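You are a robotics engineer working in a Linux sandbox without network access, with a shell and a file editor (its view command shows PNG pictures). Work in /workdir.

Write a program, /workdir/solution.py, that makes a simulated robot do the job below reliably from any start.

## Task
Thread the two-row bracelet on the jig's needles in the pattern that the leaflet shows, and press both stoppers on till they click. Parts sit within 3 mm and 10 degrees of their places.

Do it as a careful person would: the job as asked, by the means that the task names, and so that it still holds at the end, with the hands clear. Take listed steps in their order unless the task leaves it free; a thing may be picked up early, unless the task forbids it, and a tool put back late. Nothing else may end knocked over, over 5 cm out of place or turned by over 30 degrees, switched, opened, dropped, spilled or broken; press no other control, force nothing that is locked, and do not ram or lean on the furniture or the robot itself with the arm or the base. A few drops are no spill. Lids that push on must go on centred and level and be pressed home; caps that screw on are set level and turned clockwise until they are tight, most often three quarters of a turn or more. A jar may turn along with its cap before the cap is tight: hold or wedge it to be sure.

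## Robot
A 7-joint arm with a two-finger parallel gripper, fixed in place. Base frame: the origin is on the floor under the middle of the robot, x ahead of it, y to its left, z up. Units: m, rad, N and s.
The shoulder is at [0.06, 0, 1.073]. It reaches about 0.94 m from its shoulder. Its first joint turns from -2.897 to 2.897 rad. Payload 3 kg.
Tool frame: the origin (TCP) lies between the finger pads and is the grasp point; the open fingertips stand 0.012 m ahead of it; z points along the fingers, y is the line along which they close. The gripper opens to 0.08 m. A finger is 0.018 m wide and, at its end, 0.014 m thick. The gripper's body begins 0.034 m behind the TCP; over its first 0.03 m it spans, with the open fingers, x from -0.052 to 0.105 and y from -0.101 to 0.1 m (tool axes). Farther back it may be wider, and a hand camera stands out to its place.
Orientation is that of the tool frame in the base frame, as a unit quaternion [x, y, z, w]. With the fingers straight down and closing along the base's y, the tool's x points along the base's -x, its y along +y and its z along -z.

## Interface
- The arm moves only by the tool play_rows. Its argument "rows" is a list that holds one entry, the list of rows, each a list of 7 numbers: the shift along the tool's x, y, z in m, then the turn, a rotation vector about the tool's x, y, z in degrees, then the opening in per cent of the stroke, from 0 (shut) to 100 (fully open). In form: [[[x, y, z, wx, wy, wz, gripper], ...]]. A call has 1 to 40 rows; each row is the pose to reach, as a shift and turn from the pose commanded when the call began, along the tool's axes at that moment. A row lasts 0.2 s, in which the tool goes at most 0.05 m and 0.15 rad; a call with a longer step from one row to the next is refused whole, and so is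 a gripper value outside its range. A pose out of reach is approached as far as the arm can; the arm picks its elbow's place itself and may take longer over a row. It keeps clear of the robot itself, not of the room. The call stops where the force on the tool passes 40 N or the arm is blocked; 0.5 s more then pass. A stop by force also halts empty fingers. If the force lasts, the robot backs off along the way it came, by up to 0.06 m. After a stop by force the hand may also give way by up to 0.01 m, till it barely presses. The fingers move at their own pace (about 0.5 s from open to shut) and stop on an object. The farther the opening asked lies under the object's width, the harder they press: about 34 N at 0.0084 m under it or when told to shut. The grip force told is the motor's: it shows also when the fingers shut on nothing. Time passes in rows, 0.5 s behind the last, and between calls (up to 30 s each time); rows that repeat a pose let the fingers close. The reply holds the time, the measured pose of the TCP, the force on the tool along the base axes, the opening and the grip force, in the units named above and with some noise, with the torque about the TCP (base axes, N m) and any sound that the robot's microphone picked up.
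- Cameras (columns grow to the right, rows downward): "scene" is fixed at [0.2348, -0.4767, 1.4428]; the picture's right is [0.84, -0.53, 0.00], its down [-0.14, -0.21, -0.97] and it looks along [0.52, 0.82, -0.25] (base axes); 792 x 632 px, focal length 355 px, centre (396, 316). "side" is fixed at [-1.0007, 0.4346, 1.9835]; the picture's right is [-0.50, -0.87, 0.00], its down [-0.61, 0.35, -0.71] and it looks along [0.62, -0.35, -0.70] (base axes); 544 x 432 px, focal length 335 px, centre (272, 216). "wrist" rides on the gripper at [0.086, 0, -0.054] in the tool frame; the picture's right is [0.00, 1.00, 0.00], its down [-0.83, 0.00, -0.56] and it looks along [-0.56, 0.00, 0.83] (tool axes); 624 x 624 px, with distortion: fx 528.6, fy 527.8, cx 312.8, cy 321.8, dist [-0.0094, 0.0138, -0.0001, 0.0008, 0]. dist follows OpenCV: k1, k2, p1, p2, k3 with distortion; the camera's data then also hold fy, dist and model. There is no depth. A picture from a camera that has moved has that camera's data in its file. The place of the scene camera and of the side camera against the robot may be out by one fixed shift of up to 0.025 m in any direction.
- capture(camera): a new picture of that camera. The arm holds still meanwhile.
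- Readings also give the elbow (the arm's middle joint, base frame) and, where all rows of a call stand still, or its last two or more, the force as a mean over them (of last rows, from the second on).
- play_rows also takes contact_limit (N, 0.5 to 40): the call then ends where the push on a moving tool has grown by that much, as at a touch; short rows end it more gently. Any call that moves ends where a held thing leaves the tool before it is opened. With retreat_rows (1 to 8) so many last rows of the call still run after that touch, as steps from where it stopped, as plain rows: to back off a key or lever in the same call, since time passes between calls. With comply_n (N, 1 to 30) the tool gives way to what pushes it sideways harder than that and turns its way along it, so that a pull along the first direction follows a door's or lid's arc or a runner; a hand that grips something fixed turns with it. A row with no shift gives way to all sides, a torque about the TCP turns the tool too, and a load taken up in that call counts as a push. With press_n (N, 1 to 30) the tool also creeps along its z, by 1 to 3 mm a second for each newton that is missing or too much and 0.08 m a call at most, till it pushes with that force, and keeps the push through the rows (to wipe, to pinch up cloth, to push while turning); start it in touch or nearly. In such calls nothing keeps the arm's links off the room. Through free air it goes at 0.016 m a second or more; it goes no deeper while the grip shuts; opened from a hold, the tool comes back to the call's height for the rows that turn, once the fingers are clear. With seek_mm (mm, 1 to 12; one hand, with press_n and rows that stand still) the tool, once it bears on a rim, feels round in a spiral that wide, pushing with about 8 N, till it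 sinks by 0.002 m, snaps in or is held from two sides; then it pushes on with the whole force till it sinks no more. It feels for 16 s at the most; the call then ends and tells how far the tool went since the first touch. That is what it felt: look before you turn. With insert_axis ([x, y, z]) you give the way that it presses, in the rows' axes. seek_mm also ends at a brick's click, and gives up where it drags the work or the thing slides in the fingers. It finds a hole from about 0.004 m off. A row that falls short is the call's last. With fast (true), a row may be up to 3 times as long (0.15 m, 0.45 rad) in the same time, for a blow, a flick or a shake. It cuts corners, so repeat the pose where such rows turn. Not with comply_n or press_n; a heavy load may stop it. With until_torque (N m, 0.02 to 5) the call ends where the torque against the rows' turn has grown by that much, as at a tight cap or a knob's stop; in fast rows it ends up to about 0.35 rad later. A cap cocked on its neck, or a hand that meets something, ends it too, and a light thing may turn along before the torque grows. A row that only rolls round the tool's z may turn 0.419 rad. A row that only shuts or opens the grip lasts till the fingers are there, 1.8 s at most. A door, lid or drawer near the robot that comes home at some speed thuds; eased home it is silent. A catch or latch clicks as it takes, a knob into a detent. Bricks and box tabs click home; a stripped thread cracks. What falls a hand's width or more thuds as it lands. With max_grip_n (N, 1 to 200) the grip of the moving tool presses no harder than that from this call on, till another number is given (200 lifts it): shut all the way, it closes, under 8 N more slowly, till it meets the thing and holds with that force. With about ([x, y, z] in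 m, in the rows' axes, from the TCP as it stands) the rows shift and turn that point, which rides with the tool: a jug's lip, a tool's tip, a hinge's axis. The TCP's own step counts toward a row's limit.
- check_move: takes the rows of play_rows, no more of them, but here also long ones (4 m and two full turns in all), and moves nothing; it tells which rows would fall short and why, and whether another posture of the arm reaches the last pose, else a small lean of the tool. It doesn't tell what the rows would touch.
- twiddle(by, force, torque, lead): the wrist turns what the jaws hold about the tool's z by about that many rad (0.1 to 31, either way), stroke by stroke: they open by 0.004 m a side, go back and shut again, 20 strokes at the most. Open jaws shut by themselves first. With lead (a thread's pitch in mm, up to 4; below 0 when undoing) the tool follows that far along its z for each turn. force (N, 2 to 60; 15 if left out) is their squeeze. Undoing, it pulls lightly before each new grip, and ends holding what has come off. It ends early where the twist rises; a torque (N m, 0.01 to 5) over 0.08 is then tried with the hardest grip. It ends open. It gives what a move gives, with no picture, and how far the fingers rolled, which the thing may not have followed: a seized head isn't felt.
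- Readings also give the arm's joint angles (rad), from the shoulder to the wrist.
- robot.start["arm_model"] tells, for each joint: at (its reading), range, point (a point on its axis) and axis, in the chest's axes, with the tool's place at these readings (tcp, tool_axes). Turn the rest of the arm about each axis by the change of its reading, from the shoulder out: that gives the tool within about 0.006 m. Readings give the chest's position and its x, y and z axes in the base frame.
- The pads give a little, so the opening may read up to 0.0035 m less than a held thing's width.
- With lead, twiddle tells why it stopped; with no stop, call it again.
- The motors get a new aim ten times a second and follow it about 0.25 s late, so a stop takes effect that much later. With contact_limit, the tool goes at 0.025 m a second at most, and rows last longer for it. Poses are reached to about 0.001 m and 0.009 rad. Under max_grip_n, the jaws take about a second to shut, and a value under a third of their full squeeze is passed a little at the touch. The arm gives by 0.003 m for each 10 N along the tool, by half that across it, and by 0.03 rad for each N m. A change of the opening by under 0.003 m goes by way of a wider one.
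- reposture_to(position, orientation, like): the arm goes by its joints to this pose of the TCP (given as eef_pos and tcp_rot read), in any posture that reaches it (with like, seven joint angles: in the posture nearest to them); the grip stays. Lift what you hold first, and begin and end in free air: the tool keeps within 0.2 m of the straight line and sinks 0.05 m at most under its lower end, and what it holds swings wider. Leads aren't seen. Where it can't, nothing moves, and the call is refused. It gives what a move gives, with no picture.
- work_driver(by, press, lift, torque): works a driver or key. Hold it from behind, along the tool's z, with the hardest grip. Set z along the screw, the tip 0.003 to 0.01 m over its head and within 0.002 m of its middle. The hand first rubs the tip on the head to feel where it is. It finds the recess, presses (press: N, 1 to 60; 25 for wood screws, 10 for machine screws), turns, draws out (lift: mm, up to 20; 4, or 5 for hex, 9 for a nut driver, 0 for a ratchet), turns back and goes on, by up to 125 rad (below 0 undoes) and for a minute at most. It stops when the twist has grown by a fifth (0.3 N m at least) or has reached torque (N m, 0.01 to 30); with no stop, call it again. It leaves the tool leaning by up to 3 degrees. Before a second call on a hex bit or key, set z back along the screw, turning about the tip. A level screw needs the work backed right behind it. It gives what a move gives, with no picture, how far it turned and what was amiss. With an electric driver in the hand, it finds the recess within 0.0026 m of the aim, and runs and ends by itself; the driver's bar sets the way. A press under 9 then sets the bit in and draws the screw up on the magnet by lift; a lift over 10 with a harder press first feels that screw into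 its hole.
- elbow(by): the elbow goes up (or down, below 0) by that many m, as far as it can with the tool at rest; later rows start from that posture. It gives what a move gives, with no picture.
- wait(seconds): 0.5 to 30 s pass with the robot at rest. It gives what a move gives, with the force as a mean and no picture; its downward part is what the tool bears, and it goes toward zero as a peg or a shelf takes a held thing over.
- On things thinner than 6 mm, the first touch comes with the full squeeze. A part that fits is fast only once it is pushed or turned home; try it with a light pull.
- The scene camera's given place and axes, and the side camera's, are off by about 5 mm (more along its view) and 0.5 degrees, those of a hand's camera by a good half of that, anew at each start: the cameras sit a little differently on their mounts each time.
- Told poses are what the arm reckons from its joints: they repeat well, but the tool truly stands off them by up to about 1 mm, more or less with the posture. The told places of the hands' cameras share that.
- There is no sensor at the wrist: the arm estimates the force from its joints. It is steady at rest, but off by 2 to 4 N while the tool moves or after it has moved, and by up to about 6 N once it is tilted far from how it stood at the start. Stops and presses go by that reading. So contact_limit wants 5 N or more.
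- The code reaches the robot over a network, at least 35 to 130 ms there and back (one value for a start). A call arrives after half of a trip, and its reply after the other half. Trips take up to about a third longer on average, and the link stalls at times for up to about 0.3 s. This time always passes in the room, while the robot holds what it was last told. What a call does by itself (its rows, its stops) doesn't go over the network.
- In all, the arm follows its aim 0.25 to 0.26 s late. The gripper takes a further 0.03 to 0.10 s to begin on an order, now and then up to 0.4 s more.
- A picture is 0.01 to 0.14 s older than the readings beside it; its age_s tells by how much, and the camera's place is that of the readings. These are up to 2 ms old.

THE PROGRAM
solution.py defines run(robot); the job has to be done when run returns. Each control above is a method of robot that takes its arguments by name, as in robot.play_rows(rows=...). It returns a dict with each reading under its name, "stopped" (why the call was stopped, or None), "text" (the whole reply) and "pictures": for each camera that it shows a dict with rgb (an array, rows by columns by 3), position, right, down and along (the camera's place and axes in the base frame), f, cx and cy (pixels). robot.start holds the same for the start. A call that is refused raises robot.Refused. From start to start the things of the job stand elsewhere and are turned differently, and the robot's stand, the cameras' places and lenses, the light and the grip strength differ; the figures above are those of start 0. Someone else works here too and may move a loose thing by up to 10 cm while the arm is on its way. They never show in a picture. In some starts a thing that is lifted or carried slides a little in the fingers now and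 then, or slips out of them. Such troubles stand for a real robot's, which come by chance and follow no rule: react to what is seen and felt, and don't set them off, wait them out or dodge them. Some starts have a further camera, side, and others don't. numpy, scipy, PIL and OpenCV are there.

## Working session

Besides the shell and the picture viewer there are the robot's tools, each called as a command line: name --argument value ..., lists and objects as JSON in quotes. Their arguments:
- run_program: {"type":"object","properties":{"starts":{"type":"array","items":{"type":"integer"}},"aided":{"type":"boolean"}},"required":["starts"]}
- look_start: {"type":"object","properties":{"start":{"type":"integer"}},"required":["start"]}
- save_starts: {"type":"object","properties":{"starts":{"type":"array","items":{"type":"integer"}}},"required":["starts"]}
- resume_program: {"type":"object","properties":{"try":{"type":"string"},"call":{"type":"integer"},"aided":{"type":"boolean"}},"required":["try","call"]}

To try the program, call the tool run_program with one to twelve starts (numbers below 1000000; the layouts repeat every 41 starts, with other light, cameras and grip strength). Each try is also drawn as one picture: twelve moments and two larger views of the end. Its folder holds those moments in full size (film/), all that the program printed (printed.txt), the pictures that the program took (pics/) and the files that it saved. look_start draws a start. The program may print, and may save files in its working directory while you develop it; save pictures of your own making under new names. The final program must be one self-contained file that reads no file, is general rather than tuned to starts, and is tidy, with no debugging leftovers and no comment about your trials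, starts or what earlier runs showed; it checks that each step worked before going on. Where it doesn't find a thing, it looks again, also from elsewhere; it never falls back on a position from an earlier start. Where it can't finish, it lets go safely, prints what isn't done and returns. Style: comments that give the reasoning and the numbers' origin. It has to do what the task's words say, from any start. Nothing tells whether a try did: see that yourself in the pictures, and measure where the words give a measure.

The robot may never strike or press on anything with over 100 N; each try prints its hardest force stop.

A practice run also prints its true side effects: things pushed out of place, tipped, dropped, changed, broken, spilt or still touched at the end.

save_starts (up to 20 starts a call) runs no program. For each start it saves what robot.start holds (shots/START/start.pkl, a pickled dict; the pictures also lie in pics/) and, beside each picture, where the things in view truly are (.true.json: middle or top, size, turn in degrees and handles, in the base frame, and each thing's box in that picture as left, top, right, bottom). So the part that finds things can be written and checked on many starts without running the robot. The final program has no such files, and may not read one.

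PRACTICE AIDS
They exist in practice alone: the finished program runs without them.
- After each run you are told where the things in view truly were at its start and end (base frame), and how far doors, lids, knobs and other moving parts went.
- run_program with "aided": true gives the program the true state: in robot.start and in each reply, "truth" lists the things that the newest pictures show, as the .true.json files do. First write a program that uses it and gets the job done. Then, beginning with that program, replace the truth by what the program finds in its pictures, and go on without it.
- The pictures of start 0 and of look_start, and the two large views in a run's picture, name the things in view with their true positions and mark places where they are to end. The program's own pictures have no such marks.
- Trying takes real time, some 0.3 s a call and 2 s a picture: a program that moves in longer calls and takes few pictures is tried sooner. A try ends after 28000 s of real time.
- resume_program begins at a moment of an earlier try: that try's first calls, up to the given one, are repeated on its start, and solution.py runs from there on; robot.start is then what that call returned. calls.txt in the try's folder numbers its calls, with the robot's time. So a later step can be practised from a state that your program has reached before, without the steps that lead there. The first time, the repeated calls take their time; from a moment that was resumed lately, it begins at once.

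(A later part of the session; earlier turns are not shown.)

run_program --starts '[7,9,11,13,15,0,19,3]' --aided true

```text
start 7: the program ran to its end; ended at 534 s after 380 calls; force stops 0; side effects: none; picture: runs/018_start7/film.png
truly, at the start (base frame, m): end bar middle [0.18, -0.642, 0.749], turned 140.0 degrees; teal barrel bead middle [0.677, -0.064, 0.747], turned 149.0 degrees; cream barrel bead middle [0.462, -0.11, 0.747], turned 95.0 degrees; spacer bar middle [0.344, -0.473, 0.744], turned 146.0 degrees; cream barrel bead middle [0.623, -0.123, 0.751], turned 17.0 degrees; orange barrel bead middle [0.786, -0.172, 0.747], turned 67.0 degrees; orange barrel bead middle [0.434, -0.273, 0.747], turned 86.0 degrees; teal barrel bead middle [0.358, -0.318, 0.747], turned -26.0 degrees; orange barrel bead middle [0.589, -0.002, 0.747], turned 0.0 degrees; spacer bar middle [0.274, -0.37, 0.744], turned 171.0 degrees; orange barrel bead middle [0.688, -0.322, 0.747], turned 16.0 degrees; cream barrel bead middle [0.3, -0.305, 0.747], turned 22.0 degrees; spacer bar middle [0.153, -0.429, 0.744], turned 70.0 degrees; cream barrel bead middle [0.405, -0.334, 0.747], turned 134.0 degrees; teal barrel bead middle [0.506, -0.091, 0.747], turned 144.0 degrees; end bar middle [0.339, -0.7, 0.745], turned -2.0 degrees
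truly, at the end (base frame, m): end bar middle [0.406, -0.406, 0.896], turned -135.0 degrees; teal barrel bead middle [0.413, -0.398, 0.777], turned 149.0 degrees; cream barrel bead middle [0.398, -0.413, 0.861], turned 95.0 degrees; spacer bar middle [0.406, -0.406, 0.849], turned 44.0 degrees; cream barrel bead middle [0.413, -0.399, 0.8], turned 21.0 degrees; orange barrel bead middle [0.413, -0.399, 0.861], turned 112.0 degrees; spacer bar middle [0.406, -0.407, 0.872], turned 45.0 degrees; orange barrel bead middle [0.399, -0.413, 0.838], turned 85.0 degrees; teal barrel bead middle [0.413, -0.399, 0.838], turned -82.0 degrees; teal barrel bead middle [0.399, -0.413, 0.883], turned -145.0 degrees; orange barrel bead middle [0.398, -0.413, 0.8], turned 5.0 degrees; spacer bar middle [0.406, -0.406, 0.811], turned -135.0 degrees; orange barrel bead middle [0.413, -0.399, 0.823], turned 1.0 degrees; cream barrel bead middle [0.399, -0.413, 0.777], turned 22.0 degrees; spacer bar middle [0.406, -0.405, 0.789], turned 44.0 degrees; cream barrel bead middle [0.413, -0.399, 0.883], turned -136.0 degrees
The bracelet is threaded and both stoppers have clicked.

start 9: the program ran to its end; ended at 644 s after 428 calls; force stops 0; side effects: none; picture: runs/018_start9/film.png
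truly, at the start (base frame, m): end bar middle [0.26, -0.403, 0.749], turned 17.0 degrees; teal barrel bead middle [0.857, -0.022, 0.747], turned -153.0 degrees; cream barrel bead middle [0.523, 0.037, 0.747], turned -90.0 degrees; spacer bar middle [0.237, -0.262, 0.744], turned 134.0 degrees; cream barrel bead middle [0.3, -0.187, 0.747], turned 128.0 degrees; orange barrel bead middle [0.77, 0.055, 0.751], turned -165.0 degrees; spacer bar middle [0.36, -0.576, 0.744], turned 55.0 degrees; orange barrel bead middle [0.781, -0.085, 0.747], turned -67.0 degrees; teal barrel bead middle [0.827, 0.073, 0.747], turned 101.0 degrees; teal barrel bead middle [0.664, 0.083, 0.751], turned 70.0 degrees; orange barrel bead middle [0.507, -0.073, 0.747], turned -162.0 degrees; spacer bar middle [0.428, -0.485, 0.744], turned -119.0 degrees; orange barrel bead middle [0.569, -0.164, 0.747], turned 14.0 degrees; cream barrel bead middle [0.361, -0.124, 0.747], turned 132.0 degrees; spacer bar middle [0.404, -0.105, 0.744], turned 92.0 degrees; cream barrel bead middle [0.731, 0.085, 0.751], turned -45.0 degrees
truly, at the end (base frame, m): end bar middle [0.505, -0.205, 0.765], turned 45.0 degrees; teal barrel bead middle [0.499, -0.212, 0.884], turned -123.0 degrees; cream barrel bead middle [0.512, -0.199, 0.8], turned -93.0 degrees; spacer bar middle [0.505, -0.206, 0.872], turned -137.0 degrees; cream barrel bead middle [0.513, -0.199, 0.884], turned 149.0 degrees; orange barrel bead middle [0.499, -0.213, 0.8], turned -167.0 degrees; spacer bar middle [0.506, -0.206, 0.849], turned -135.0 degrees; orange barrel bead middle [0.513, -0.199, 0.823], turned -68.0 degrees; teal barrel bead middle [0.513, -0.198, 0.777], turned 111.0 degrees; teal barrel bead middle [0.513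, -0.199, 0.838], turned 161.0 degrees; orange barrel bead middle [0.499, -0.213, 0.838], turned -160.0 degrees; spacer bar middle [0.506, -0.206, 0.812], turned -135.0 degrees; orange barrel bead middle [0.513, -0.198, 0.861], turned 29.0 degrees; cream barrel bead middle [0.499, -0.213, 0.861], turned 132.0 degrees; spacer bar middle [0.506, -0.205, 0.789], turned 45.0 degrees; cream barrel bead middle [0.498, -0.212, 0.777], turned -45.0 degrees
The bracelet is threaded and both stoppers have clicked.

start 11: the program ran to its end; ended at 569 s after 391 calls; force stops 0; side effects: none; picture: runs/018_start11/film.png
truly, at the start (base frame, m): end bar middle [0.412, -0.128, 0.745], turned 2.0 degrees; teal barrel bead middle [0.484, 0.521, 0.751], turned 175.0 degrees; cream barrel bead middle [0.427, 0.339, 0.747], turned 17.0 degrees; spacer bar middle [0.597, -0.288, 0.744], turned -33.0 degrees; cream barrel bead middle [0.67, 0.374, 0.747], turned -18.0 degrees; orange barrel bead middle [0.429, 0.253, 0.747], turned 14.0 degrees; spacer bar middle [0.695, -0.057, 0.744], turned -118.0 degrees; orange barrel bead middle [0.445, 0.436, 0.747], turned 62.0 degrees; teal barrel bead middle [0.666, 0.57, 0.747], turned -129.0 degrees; teal barrel bead middle [0.481, 0.325, 0.751], turned 95.0 degrees; orange barrel bead middle [0.626, 0.324, 0.751], turned 104.0 degrees; spacer bar middle [0.639, -0.102, 0.748], turned 83.0 degrees; orange barrel bead middle [0.515, 0.095, 0.747], turned 0.0 degrees; cream barrel bead middle [0.453, 0.221, 0.747], turned 115.0 degrees; spacer bar middle [0.491, -0.122, 0.748], turned 68.0 degrees; cream barrel bead middle [0.718, 0.389, 0.747], turned 113.0 degrees
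truly, at the end (base frame, m): end bar middle [0.574, 0.142, 0.896], turned 91.0 degrees; teal barrel bead middle [0.574, 0.132, 0.883], turned 174.0 degrees; cream barrel bead middle [0.574, 0.152, 0.8], turned 20.0 degrees; spacer bar middle [0.574, 0.142, 0.872], turned 88.0 degrees; cream barrel bead middle [0.574, 0.132, 0.861], turned 57.0 degrees; orange barrel bead middle [0.574, 0.132, 0.8], turned 14.0 degrees; spacer bar middle [0.574, 0.142, 0.789], turned -90.0 degrees; orange barrel bead middle [0.574, 0.151, 0.823], turned -28.0 degrees; teal barrel bead middle [0.574, 0.151, 0.838], turned -84.0 degrees; teal barrel bead middle [0.573, 0.132, 0.823], turned 6.0 degrees; orange barrel bead middle [0.574, 0.131, 0.838], turned 14.0 degrees; spacer bar middle [0.573, 0.141, 0.849], turned 91.0 degrees; orange barrel bead middle [0.574, 0.151, 0.861], turned 70.0 degrees; cream barrel bead middle [0.574, 0.132, 0.777], turned 115.0 degrees; spacer bar middle [0.574, 0.142, 0.811], turned 90.0 degrees; cream barrel bead middle [0.574, 0.152, 0.883], turned -142.0 degrees
The bracelet is threaded and both stoppers have clicked.

start 13: the program ran to its end; ended at 559 s after 374 calls; force stops 0; side effects: none; picture: runs/018_start13/film.png
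truly, at the start (base frame, m): end bar middle [0.6, 0.234, 0.749], turned 73.0 degrees; spacer bar middle [0.358, 0.242, 0.744], turned 168.0 degrees; cream barrel bead middle [0.31, 0.277, 0.747], turned -161.0 degrees; orange barrel bead middle [0.333, 0.364, 0.747], turned -103.0 degrees; spacer bar middle [0.264, 0.339, 0.744], turned 16.0 degrees; orange barrel bead middle [0.237, 0.405, 0.747], turned -14.0 degrees; orange barrel bead middle [0.299, 0.509, 0.747], turned 44.0 degrees; spacer bar middle [0.393, 0.184, 0.744], turned -57.0 degrees; orange barrel bead middle [0.26, 0.506, 0.747], turned 125.0 degrees; spacer bar middle [0.629, 0.096, 0.744], turned -138.0 degrees; cream barrel bead middle [0.268, 0.599, 0.751], turned -55.0 degrees; teal barrel bead middle [0.264, 0.454, 0.747], turned -80.0 degrees; end bar middle [0.601, 0.374, 0.745], turned 135.0 degrees; bead stopper middle [0.632, 0.271, 0.751], turned 32.0 degrees; bead stopper middle [0.507, 0.171, 0.751], turned -59.0 degrees; two-hole bar tray middle [0.525, 0.262, 0.745], turned -37.0 degrees
truly, at the end (base frame, m): end bar middle [0.355, 0.456, 0.765], turned 135.0 degrees; teal barrel bead middle [0.363, 0.448, 0.883], turned 69.0 degrees; cream barrel bead middle [0.349, 0.463, 0.8], turned -111.0 degrees; spacer bar middle [0.356, 0.456, 0.872], turned 135.0 degrees; cream barrel bead middle [0.363, 0.449, 0.777], turned -161.0 degrees; orange barrel bead middle [0.348, 0.464, 0.823], turned -48.0 degrees; spacer bar middle [0.356, 0.456, 0.811], turned -46.0 degrees; orange barrel bead middle [0.362, 0.449, 0.8], turned -34.0 degrees; teal barrel bead middle [0.349, 0.462, 0.777], turned 133.0 degrees; teal barrel bead middle [0.363, 0.449, 0.823], turned -78.0 degrees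; orange barrel bead middle [0.348, 0.463, 0.861], turned 37.0 degrees; spacer bar middle [0.356, 0.455, 0.789], turned -45.0 degrees; orange barrel bead middle [0.364, 0.448, 0.838], turned 140.0 degrees; cream barrel bead middle [0.362, 0.449, 0.861], turned -4.0 degrees; spacer bar middle [0.356, 0.455, 0.849], turned -45.0 degrees; cream barrel bead middle [0.349, 0.463, 0.883], turned -111.0 degrees
The bracelet is threaded and both stoppers have clicked.

start 15: the program ran to its end; ended at 523 s after 367 calls; force stops 0; side effects: none; picture: runs/018_start15/film.png
truly, at the start (base frame, m): end bar middle [0.362, -0.179, 0.745], turned 101.0 degrees; teal barrel bead middle [0.491, 0.011, 0.747], turned -176.0 degrees; cream barrel bead middle [0.529, 0.291, 0.751], turned 170.0 degrees; spacer bar middle [0.478, -0.248, 0.748], turned -14.0 degrees; cream barrel bead middle [0.538, 0.074, 0.751], turned 104.0 degrees; orange barrel bead middle [0.348, -0.101, 0.747], turned 84.0 degrees; spacer bar middle [0.549, -0.355, 0.748], turned 94.0 degrees; orange barrel bead middle [0.362, 0.188, 0.747], turned -125.0 degrees; teal barrel bead middle [0.342, 0.259, 0.747], turned 147.0 degrees; teal barrel bead middle [0.661, 0.187, 0.747], turned 119.0 degrees; orange barrel bead middle [0.361, 0.349, 0.747], turned -73.0 degrees; spacer bar middle [0.435, -0.07, 0.744], turned -98.0 degrees; orange barrel bead middle [0.334, -0.014, 0.747], turned -82.0 degrees; cream barrel bead middle [0.404, -0.038, 0.747], turned -35.0 degrees; spacer bar middle [0.653, -0.313, 0.744], turned -127.0 degrees; cream barrel bead middle [0.364, 0.288, 0.747], turned 38.0 degrees
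truly, at the end (base frame, m): end bar middle [0.503, -0.071, 0.765], turned 90.0 degrees; teal barrel bead middle [0.491, 0.011, 0.747], turned -176.0 degrees; cream barrel bead middle [0.503, -0.081, 0.777], turned 168.0 degrees; spacer bar middle [0.503, -0.071, 0.789], turned 90.0 degrees; cream barrel bead middle [0.538, 0.074, 0.751], turned 104.0 degrees; orange barrel bead middle [0.503, -0.081, 0.838], turned 79.0 degrees; spacer bar middle [0.503, -0.07, 0.812], turned 91.0 degrees; orange barrel bead middle [0.503, -0.06, 0.823], turned -65.0 degrees; teal barrel bead middle [0.503, -0.061, 0.777], turned 148.0 degrees; teal barrel bead middle [0.503, -0.08, 0.823], turned 25.0 degrees; orange barrel bead middle [0.503, -0.081, 0.8], turned -69.0 degrees; spacer bar middle [0.528, -0.075, 0.758], turned -92.0 degrees; orange barrel bead middle [0.504, -0.06, 0.861], turned -37.0 degrees; cream barrel bead middle [0.503, -0.06, 0.8], turned -69.0 degrees; spacer bar middle [0.503, -0.072, 0.849], turned -89.0 degrees; cream barrel bead middle [0.503, -0.08, 0.861], turned 102.0 degrees
Not done: no spacer could be picked up

start 0: the program ran to its end; ended at 602 s after 400 calls; force stops 0; side effects: none; picture: runs/018_start0/film.png
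truly, at the start (base frame, m): end bar middle [0.589, 0.428, 0.749], turned 36.0 degrees; teal barrel bead middle [0.111, 0.634, 0.747], turned -12.0 degrees; cream barrel bead middle [0.192, 0.573, 0.747], turned -25.0 degrees; spacer bar middle [0.436, 0.403, 0.744], turned -2.0 degrees; cream barrel bead middle [0.35, 0.439, 0.747], turned 113.0 degrees; orange barrel bead middle [0.3, 0.473, 0.747], turned 50.0 degrees; spacer bar middle [0.692, 0.423, 0.744], turned 126.0 degrees; orange barrel bead middle [0.121, 0.72, 0.751], turned 61.0 degrees; teal barrel bead middle [0.237, 0.485, 0.747], turned 159.0 degrees; orange barrel bead middle [0.255, 0.442, 0.747], turned -72.0 degrees; spacer bar middle [0.609, 0.358, 0.748], turned 60.0 degrees; orange barrel bead middle [0.124, 0.586, 0.747], turned 59.0 degrees; spacer bar middle [0.549, 0.149, 0.744], turned -131.0 degrees; teal barrel bead middle [0.368, 0.394, 0.747], turned 83.0 degrees; end bar middle [0.488, 0.238, 0.745], turned -87.0 degrees; bead stopper middle [0.592, 0.241, 0.751], turned -68.0 degrees
truly, at the end (base frame, m): end bar middle [0.406, 0.506, 0.896], turned -46.0 degrees; teal barrel bead middle [0.399, 0.514, 0.777], turned -12.0 degrees; cream barrel bead middle [0.399, 0.513, 0.8], turned -112.0 degrees; spacer bar middle [0.407, 0.506, 0.872], turned -44.0 degrees; cream barrel bead middle [0.413, 0.498, 0.777], turned -161.0 degrees; orange barrel bead middle [0.413, 0.499, 0.838], turned 6.0 degrees; spacer bar middle [0.405, 0.506, 0.849], turned 135.0 degrees; orange barrel bead middle [0.399, 0.513, 0.861], turned 1.0 degrees; teal barrel bead middle [0.413, 0.499, 0.823], turned 158.0 degrees; teal barrel bead middle [0.414, 0.499, 0.883], turned -68.0 degrees; orange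 barrel bead middle [0.398, 0.513, 0.823], turned -54.0 degrees; spacer bar middle [0.405, 0.506, 0.789], turned 136.0 degrees; orange barrel bead middle [0.413, 0.499, 0.8], turned 60.0 degrees; cream barrel bead middle [0.399, 0.513, 0.883], turned 12.0 degrees; spacer bar middle [0.406, 0.505, 0.811], turned -45.0 degrees; cream barrel bead middle [0.413, 0.499, 0.861], turned -78.0 degrees
The bracelet is threaded and both stoppers have clicked.

start 19: the program ran to its end; ended at 553 s after 390 calls; force stops 0; side effects: none; picture: runs/018_start19/film.png
truly, at the start (base frame, m): end bar middle [0.083, -0.653, 0.745], turned 155.0 degrees; teal barrel bead middle [0.466, -0.3, 0.747], turned 55.0 degrees; cream barrel bead middle [0.817, -0.239, 0.747], turned 176.0 degrees; spacer bar middle [0.26, -0.65, 0.748], turned -82.0 degrees; cream barrel bead middle [0.805, -0.286, 0.747], turned -87.0 degrees; orange barrel bead middle [0.401, -0.3, 0.747], turned -83.0 degrees; spacer bar middle [0.142, -0.685, 0.744], turned 156.0 degrees; orange barrel bead middle [0.691, -0.342, 0.747], turned -97.0 degrees; teal barrel bead middle [0.756, -0.307, 0.747], turned 106.0 degrees; teal barrel bead middle [0.317, -0.326, 0.747], turned 54.0 degrees; orange barrel bead middle [0.572, -0.061, 0.747], turned 11.0 degrees; spacer bar middle [0.393, -0.617, 0.744], turned 176.0 degrees; orange barrel bead middle [0.422, -0.237, 0.747], turned 103.0 degrees; cream barrel bead middle [0.547, -0.178, 0.751], turned 111.0 degrees; spacer bar middle [0.233, -0.702, 0.748], turned -95.0 degrees; cream barrel bead middle [0.734, -0.094, 0.747], turned 112.0 degrees
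truly, at the end (base frame, m): end bar middle [0.457, -0.406, 0.765], turned -135.0 degrees; teal barrel bead middle [0.462, -0.399, 0.838], turned 50.0 degrees; cream barrel bead middle [0.463, -0.398, 0.8], turned -146.0 degrees; spacer bar middle [0.456, -0.405, 0.789], turned -134.0 degrees; cream barrel bead middle [0.449, -0.412, 0.861], turned -22.0 degrees; orange barrel bead middle [0.448, -0.412, 0.838], turned -113.0 degrees; spacer bar middle [0.456, -0.406, 0.849], turned 44.0 degrees; orange barrel bead middle [0.462, -0.399, 0.861], turned -25.0 degrees; teal barrel bead middle [0.449, -0.413, 0.883], turned 101.0 degrees; teal barrel bead middle [0.449, -0.412, 0.823], turned 82.0 degrees; orange barrel bead middle [0.448, -0.412, 0.8], turned 12.0 degrees; spacer bar middle [0.456, -0.405, 0.811], turned -135.0 degrees; orange barrel bead middle [0.463, -0.398, 0.823], turned 104.0 degrees; cream barrel bead middle [0.463, -0.399, 0.883], turned 21.0 degrees; spacer bar middle [0.455, -0.406, 0.872], turned -135.0 degrees; cream barrel bead middle [0.449, -0.413, 0.777], turned 145.0 degrees
The bracelet is threaded and both stoppers have clicked.

start 3: the program ran to its end; ended at 552 s after 382 calls; force stops 0; side effects: none; picture: runs/018_start3/film.png
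truly, at the start (base frame, m): end bar middle [0.465, -0.296, 0.745], turned -81.0 degrees; teal barrel bead middle [0.632, 0.473, 0.747], turned 165.0 degrees; cream barrel bead middle [0.629, 0.117, 0.747], turned 7.0 degrees; spacer bar middle [0.614, -0.055, 0.744], turned -36.0 degrees; cream barrel bead middle [0.526, 0.088, 0.747], turned -93.0 degrees; orange barrel bead middle [0.614, 0.211, 0.751], turned -17.0 degrees; spacer bar middle [0.553, 0.015, 0.744], turned 63.0 degrees; orange barrel bead middle [0.665, 0.238, 0.751], turned -59.0 degrees; teal barrel bead middle [0.69, 0.478, 0.747], turned -5.0 degrees; teal barrel bead middle [0.522, 0.335, 0.751], turned 129.0 degrees; orange barrel bead middle [0.466, 0.42, 0.747], turned 10.0 degrees; spacer bar middle [0.464, 0.006, 0.744], turned 48.0 degrees; orange barrel bead middle [0.486, 0.126, 0.747], turned 64.0 degrees; cream barrel bead middle [0.455, 0.356, 0.747], turned 9.0 degrees; spacer bar middle [0.659, -0.246, 0.748], turned 149.0 degrees; cream barrel bead middle [0.463, 0.07, 0.747], turned -9.0 degrees
truly, at the end (base frame, m): end bar middle [0.61, 0.035, 0.765], turned -90.0 degrees; teal barrel bead middle [0.609, 0.025, 0.823], turned -174.0 degrees; cream barrel bead middle [0.61, 0.045, 0.883], turned -18.0 degrees; spacer bar middle [0.609, 0.035, 0.849], turned -90.0 degrees; cream barrel bead middle [0.609, 0.026, 0.861], turned 9.0 degrees; orange barrel bead middle [0.61, 0.045, 0.823], turned -17.0 degrees; spacer bar middle [0.609, 0.036, 0.872], turned 89.0 degrees; orange barrel bead middle [0.609, 0.046, 0.861], turned -150.0 degrees; teal barrel bead middle [0.61, 0.025, 0.883], turned 41.0 degrees; teal barrel bead middle [0.609, 0.046, 0.838], turned 50.0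 degrees; orange barrel bead middle [0.609, 0.026, 0.838], turned -34.0 degrees; spacer bar middle [0.61, 0.035, 0.789], turned 89.0 degrees; orange barrel bead middle [0.609, 0.026, 0.8], turned 66.0 degrees; cream barrel bead middle [0.61, 0.025, 0.777], turned 9.0 degrees; spacer bar middle [0.609, 0.036, 0.811], turned 90.0 degrees; cream barrel bead middle [0.609, 0.046, 0.8], turned -15.0 degrees
The bracelet is threaded and both stoppers have clicked.
```

```bash
cd /workdir && ls && ls src dev runs | head -120 && wc -l src/*.py && cat dev/sum.sh
```

```text
__pycache__
dev
pics
runs
shots
solution.py
src
start0
dev:
a.png
a.py
b.png
base.py
call.py
cols.pkl
det.pkl
devhead.py
exp1.py
exp2.py
geo.py
lib0.py
load.py
mk.sh
mkx.sh
mos.py
plans.py
restore.py
rooms.pkl
scene.png
sheet.py
show.py
sol012.py
src012
sum.sh
t.py
t2.py
wrist.png

runs:
002_start1
004_start1
005_start1
006_start1
007_start0
007_start2
007_start5
007_start9
008_start0
009_start11
009_start13
009_start15
009_start16
009_start19
009_start23
009_start3
009_start4
009_start7
009_start8
010_start4
011_start11
011_start2
011_start4
011_start9
012_start11
012_start13
012_start15
012_start2
012_start7
012_start9
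013_start15
014_start9
015_start13
016_start13
017_start7
018_start0
018_start11
018_start13
018_start15
018_start19
018_start3
018_start7
018_start9

src:
a_base.py
b_arm.py
c_see.py
d_room.py
e_leaf.py
f_find.py
g_plan.py
h_job.py
  196 src/a_base.py
  101 src/b_arm.py
  156 src/c_see.py
  143 src/d_room.py
   32 src/e_leaf.py
   61 src/f_find.py
  174 src/g_plan.py
  362 src/h_job.py
 1225 total
cd /workdir
for d in "$@"; do echo "== $d  $(grep -c '^shut' $d/trace.txt) picks"; awk '
/^FETCH/{f=$0; shown=0}
function hdr(){ if(!shown){print substr(f,1,150); shown=1} }
/^above/{ab=$0}
/^  look/{lk=$2}
/^SLID/{hdr(); print "   SLID #" lk, ab}
/^(MISS|NOT|NOCLICK|seen False|SET|SHIFT|BLOCK|RELE|RESU|RECL|REPL|REFU|ELBOWX)/{hdr(); print "   #" lk, $0}
/^  play/ && (!/None$/ || / row [0-9]+ \(/) && !/changed by as much/{hdr(); print "   #" lk, substr($0,1,220)}
/^placed/ && ($4<0.5 || $5>0.38 || $3>2 || $3<-2){hdr(); print "   #" lk, $0}
' $d/trace.txt; done
```

```bash
cd /workdir && cat src/a_base.py src/b_arm.py
```

```text
from functools import cached_property

import cv2
import numpy as np
from scipy import ndimage
from scipy.optimize import least_squares
from scipy.spatial.transform import Rotation

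MM = 1e-3
UP = np.array([0.0, 0.0, 1.0])

TABLE_GUESS = 0.74
PLATE = np.array([80, 120, 14]) * MM
BLOCK = np.array([22, 48, 6]) * MM
MARKS = np.array([[-30, 50, 15.4], [-30, -50, 15.4], [30, 50, 15.4], [30, -50, 15.4], [-18, 34, 14.3]]) * MM
STROKE = 80 * MM


def turn(axis, degrees):
    return Rotation.from_euler(axis, degrees, degrees=True).as_matrix()


def pose(position=(0, 0, 0), rotation=np.eye(3)):
    out = np.eye(4)
    out[:3, :3], out[:3, 3] = rotation, position
    return out


def inverse(frame):
    return pose(-frame[:3, :3].T @ frame[:3, 3], frame[:3, :3].T)


def apply(frame, points):
    return np.asarray(points) @ frame[:3, :3].T + frame[:3, 3]


def small_pose(six):
    return pose(six[:3], Rotation.from_rotvec(six[3:]).as_matrix())


def hand(yaw, pitch=0.0):
    return turn("z", yaw) @ turn("y", 180 + pitch)


def heading(vector):
    return np.degrees(np.arctan2(vector[1], vector[0]))


def wrap(degrees, period=360):
    return (degrees + period / 2) % period - period / 2


class View:
    def __init__(self, picture, fix=np.eye(4)):
        self.rgb = np.asarray(picture["rgb"], np.float32)
        axes = np.array([picture["right"], picture["down"], picture["along"]], float).T
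        self.told = pose(picture["position"], Rotation.from_matrix(axes).as_matrix())
        self.frame = self.told @ fix
        self.lens = np.array([[picture["f"], 0, picture["cx"]],
                              [0, picture.get("fy", picture["f"]), picture["cy"]], [0, 0, 1.0]])
        self.dist = np.array(picture.get("dist", np.zeros(5)), float)
        self.open = np.pad(np.ones(np.subtract(self.rgb.shape[:2], 4), np.float32), 2)

    @cached_property
    def edges(self):
        return edge_field(self.rgb, 1.1, 0.03)

    def cover(self, points, margin):
        local = apply(inverse(self.frame), points)
        if (local[:, 2] > 0.01).any():
            hull = cv2.convexHull(self.pixels(local).astype(np.int32))
            cv2.fillConvexPoly(self.open, hull, 0)
            cv2.polylines(self.open, [hull], True, 0, 2 * margin + 1)

    def free(self, pixels):
        return self.sample(pixels.reshape(-1, *pixels.shape[-2:]), self.open).reshape(pixels.shape[:-1])

    def pixels(self, local):
        depth = np.maximum(local[..., 2], 1e-3)
        x, y = np.clip(local[..., 0] / depth, -1.5, 1.5), np.clip(local[..., 1] / depth, -1.5, 1.5)
        k1, k2, p1, p2, k3 = self.dist
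        r2 = x * x + y * y
        gain = 1 + r2 * (k1 + r2 * (k2 + r2 * k3))
        u = x * gain + 2 * p1 * x * y + p2 * (r2 + 2 * x * x)
        v = y * gain + p1 * (r2 + 2 * y * y) + 2 * p2 * x * y
        return np.stack([u * self.lens[0, 0] + self.lens[0, 2], v * self.lens[1, 1] + self.lens[1, 2]], -1)

    def project(self, points):
        return self.pixels(apply(inverse(self.frame), points))

    def rays(self, pixels):
        flat = cv2.undistortPoints(np.asarray(pixels, float).reshape(-1, 1, 2), self.lens, self.dist)
        return np.c_[flat.reshape(-1, 2), np.ones(len(flat))] @ self.frame[:3, :3].T

    def on_level(self, pixels, height):
        rays, eye = self.rays(pixels), self.frame[:3, 3]
        return eye + rays * ((height - eye[2]) / rays[:, 2:])

    def sample(self, pixels, image=None):
        image = self.rgb if image is None else image
        grid = np.asarray(pixels, np.float32)
        return cv2.remap(image, grid[..., 0], grid[..., 1], cv2.INTER_LINEAR, borderMode=cv2.BORDER_REPLICATE)

    def inside(self, pixels, border=0):
        rows, columns = self.rgb.shape[:2]
        return ((pixels >= border) & (pixels <= np.array([columns, rows]) - 1 - border)).all(-1)

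    def flatten(self, frame, xs, ys):
        grid = np.stack([*np.meshgrid(xs, ys, indexing="ij"), np.zeros((len(xs), len(ys)))], -1)
        pixels = self.project(apply(frame, grid))
        return self.sample(pixels), self.inside(pixels)


def jig_template(yaw, step):
    ticks = np.arange(-78 * MM, 78.1 * MM, step / 2)
    grid = np.stack([*np.meshgrid(ticks, ticks, indexing="ij")], -1) @ turn("z", yaw)[:2, :2]
    image = np.full(grid.shape[:2] + (3,), (185, 175, 150), np.float32)
    image[(abs(grid) < PLATE[:2] / 2).all(-1)] = (85, 55, 42)
    image[(abs(grid) < BLOCK[:2] / 2).all(-1)] = (95, 98, 105)
    for mark, radius in zip(MARKS, (4, 4, 4, 4, 6)):
        image[np.linalg.norm(grid - mark[:2], axis=-1) < radius * MM] = (190, 188, 180)
    return cv2.GaussianBlur(image, (0, 0), 1.5)[::2, ::2]


def tones(rgb):
    log = np.log(rgb + 8)
    return np.dstack([log.mean(-1), 3 * (log[..., 0] - log[..., 1])]).astype(np.float32)


def mark_pixels(view, jig):
    found = np.full((len(MARKS), 2), np.nan)
    ticks = np.arange(-11 * MM, 11.1 * MM, 0.25 * MM)
    for index, mark in enumerate(MARKS):
        radius = (6 if index == 4 else 4) * MM
        patch, seen = view.flatten(jig @ pose(mark), ticks, ticks)
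        blue = patch[..., 2]
        ground = np.percentile(blue, 30)
        disc = (np.hypot(*np.meshgrid(ticks, ticks)) < radius + 2 * MM) * 1.0
        disc_in = (np.hypot(*np.meshgrid(ticks, ticks)) < radius) * 1.0
        kernel = disc_in / disc_in.sum() - (disc - disc_in) / (disc - disc_in).sum()
        score = cv2.filter2D(np.minimum(blue / ground, 2.2), -1, kernel.astype(np.float32), borderType=cv2.BORDER_REPLICATE)
        score[np.hypot(*np.meshgrid(ticks, ticks)) > 6 * MM] = 0
        row, column = np.unravel_index(score.argmax(), score.shape)
        if score.max() < 0.5:
            continue
        near = np.hypot(*np.meshgrid(ticks - ticks[column], ticks - ticks[row])) < radius + 1.5 * MM
        if not seen[near].all():
            continue
        level = (ground + np.percentile(blue[near], 80)) / 2
        points = cv2.findNonZero(((blue > level) & near).astype(np.uint8))
        moments = cv2.moments(cv2.convexHull(points))
        if not 0.6 < moments["m00"] * (0.25 * MM) ** 2 / (np.pi * radius ** 2) < 1.5:
            continue
        centre = ticks[0] + np.array([moments["m01"], moments["m10"]]) / moments["m00"] * 0.25 * MM
        found[index] = view.project(apply(jig, mark + [*centre, 0]))
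    return found


def spot_jig(view, table):
    step = 2 * MM
    middle = view.on_level([[312, 260]], table)[0]
    ticks = np.arange(-0.4, 0.4, step)
    flat, seen = view.flatten(pose([*middle[:2], table + PLATE[2]]), ticks, ticks)
    image = tones(cv2.GaussianBlur(flat, (0, 0), 0.7))
    whole = cv2.erode(seen.astype(np.uint8), np.ones((61, 61), np.uint8))[39:-39, 39:-39]
    yaws = np.arange(0, 360, 5)
    scores = np.array([cv2.matchTemplate(image, tones(jig_template(yaw, step)), cv2.TM_CCOEFF_NORMED) * whole
                       for yaw in yaws])
    top = scores.max(0)
    peaks = np.argwhere((top == ndimage.maximum_filter(top, 25)) & (top > 0.55))
    for row, column in sorted(peaks, key=lambda peak: -top[tuple(peak)])[:4]:
        for yaw in yaws[scores[:, row, column].argmax()] + np.array([0, 180]):
            jig = pose([middle[0] + ticks[row + 39], middle[1] + ticks[column + 39], table], turn("z", yaw))
            marks = mark_pixels(view, jig)
            if np.isfinite(marks[4, 0]) and np.isfinite(marks[:, 0]).sum() >= 4:
                jig, _, miss = fit_jig([(view, marks)], jig, False)
                if miss < 1.5:
                    return jig
    return None


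def fit_jig(sightings, jig, with_camera):
    def unpack(x):
        return jig @ pose(x[:3], turn("z", np.degrees(x[3]))), small_pose(x[4:]) if with_camera else None

    def misses(x):
        frame, fix = unpack(x)
        out = []
        for view, marks in sightings:
            camera = view.told @ fix if with_camera else view.frame
            out.append((view.pixels(apply(inverse(camera) @ frame, MARKS)) - marks)[~np.isnan(marks)])
        prior = [x[4:7] / (4 * MM), x[7:] / 0.008] if with_camera else []
        return np.concatenate(out + [0.4 * np.asarray(p) for p in prior])

    fit = least_squares(misses, np.zeros(10 if with_camera else 4), x_scale=MM, loss="soft_l1", f_scale=0.7)
    return *unpack(fit.x), float(np.sqrt(np.mean(fit.fun ** 2)))


class Arm:
    def __init__(self, robot):
        self.robot, self.reply = robot, robot.start
        self.fix, self.mounts, self.mount = np.eye(4), [], None
        self.aim, self.jaw, self.clicks = self.measured(), STROKE, 0

    def measured(self):
        return pose(self.reply["eef_pos"], Rotation.from_quat(self.reply["tcp_rot"]).as_matrix())

    def look(self, tag="", margin=10):
        got = self.robot.capture(camera="wrist")
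        view = View(got["pictures"]["wrist"], self.fix)
        if len(self.mounts) < 20:
            self.mounts.append(inverse(self.measured()) @ view.told)
            mounts = np.array(self.mounts)
            self.mount = pose(mounts[:, :3, 3].mean(0), Rotation.from_matrix(mounts[:, :3, :3]).mean().as_matrix())
        self.aim = view.tool = view.told @ inverse(self.mount)
        for solid in box_corners(fingers(self.reply["opening"])):
            view.cover(apply(view.tool, solid), margin)
        trace("  look", len(LOG), tag)  # DEV
        LOG.append((tag, {**self.reply, **got, "fix": self.fix, "aim": self.aim}))  # DEV
        return view

    def play(self, poses, **options):
        rows = []
        for target in poses:
            step = inverse(self.aim) @ target
            spin = Rotation.from_matrix(step[:3, :3]).as_rotvec(degrees=True)
            rows.append([*map(float, step[:3, 3]), *map(float, spin), float(100 * self.jaw / STROKE)])
        self.reply = self.robot.play_rows(rows=[rows], **options)
        self.clicks += "snap" in str(self.reply.get("heard"))
        off = inverse(poses[-1]) @ self.measured()  # DEV
        trace("  play", len(rows), (poses[-1][:3, 3] * 1e3).round(1), (off[:3, 3] * 1e3).round(1), self.reply["ft_force"], self.reply["opening"], self.reply["clock"], self.reply.get("heard", ""), self.reply.get("out of reach, approached as far as the arm can", ""), self.reply["stopped"])  # DEV
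        done = not self.reply["stopped"] and "out of reach" not in self.reply["text"]
        self.aim = poses[-1] if done else self.measured()
        return done

    def grip(self, jaw):
        self.jaw = min(jaw, STROKE)
        self.play([self.aim])
        return self.reply["opening"]

    def lag(self):
        return np.linalg.norm(self.measured()[:3, 3] - self.aim[:3, 3])

    def raise_elbow(self):
        self.reply = self.robot.elbow(by=0.2)
        trace("ELBOW", self.reply["joint angles"])  # DEV
        self.aim = self.measured()

    def move(self, *targets, stride=0.04, **options):
        path, retries = [], 2
        for target in targets:
            path += between(path[-1] if path else self.aim, target, stride)
        while path:
            turns = Rotation.from_matrix([self.aim[:3, :3].T @ p[:3, :3] for p in path[:40]]).magnitude()
            count = int(np.argmax(turns > 2.9)) if (turns > 2.9).any() else len(turns)
            if self.play(path[:count], **options):
                path = path[count:]
                if self.lag() > 2 * MM and not options and not self.play([self.aim] * 3):
                    return False
            elif self.reply["stopped"] or not retries:
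                return False
            else:
                retries -= 1
                self.raise_elbow()
                nearest = np.argmin([np.linalg.norm((p - self.aim) * [0.1, 0.1, 0.1, 1]) for p in path[:count]])
                path = between(self.aim, path[nearest], stride) + path[nearest + 1:]
        return True

    def untwist(self):
        azimuth = heading(self.aim[:3, 3] - SHOULDER)
        self.raise_elbow()
        try:
            self.reply = self.robot.reposture_to(
                position=self.aim[:3, 3].tolist(), orientation=Rotation.from_matrix(self.aim[:3, :3]).as_quat().tolist(),
                like=[float(np.radians(azimuth)), 0.1, 0.0, 1.9, 0.0, 1.5, 0.0])
        except self.robot.Refused:
            trace("REFUSED reposture")  # DEV
            return
        trace("REPOSTURE", self.reply["joint angles"])  # DEV
        self.aim = self.measured()


def split_yaw(frame):
    quat = Rotation.from_matrix(frame[:3, :3] @ hand(0).T).as_quat()
    yaw = 2 * np.degrees(np.arctan2(quat[2], quat[3]))
    middle = heading(frame[:3, 3]) + 45
    yaw = middle + wrap(yaw - middle)
    return yaw, Rotation.from_matrix(hand(yaw).T @ frame[:3, :3]).as_rotvec()


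def between(start, end, stride):
    (yaw0, lean0), (yaw1, lean1) = split_yaw(start), split_yaw(end)
    angle = np.hypot(np.radians(yaw1 - yaw0), np.linalg.norm(lean1 - lean0))
    count = int(max(1, np.ceil(np.linalg.norm(end[:3, 3] - start[:3, 3]) / stride), np.ceil(angle / 0.125)))
    return [pose(start[:3, 3] + t * (end[:3, 3] - start[:3, 3]),
                 hand(yaw0 + t * (yaw1 - yaw0)) @ Rotation.from_rotvec(lean0 + t * (lean1 - lean0)).as_matrix())
            for t in np.arange(1, count + 1) / count]
```

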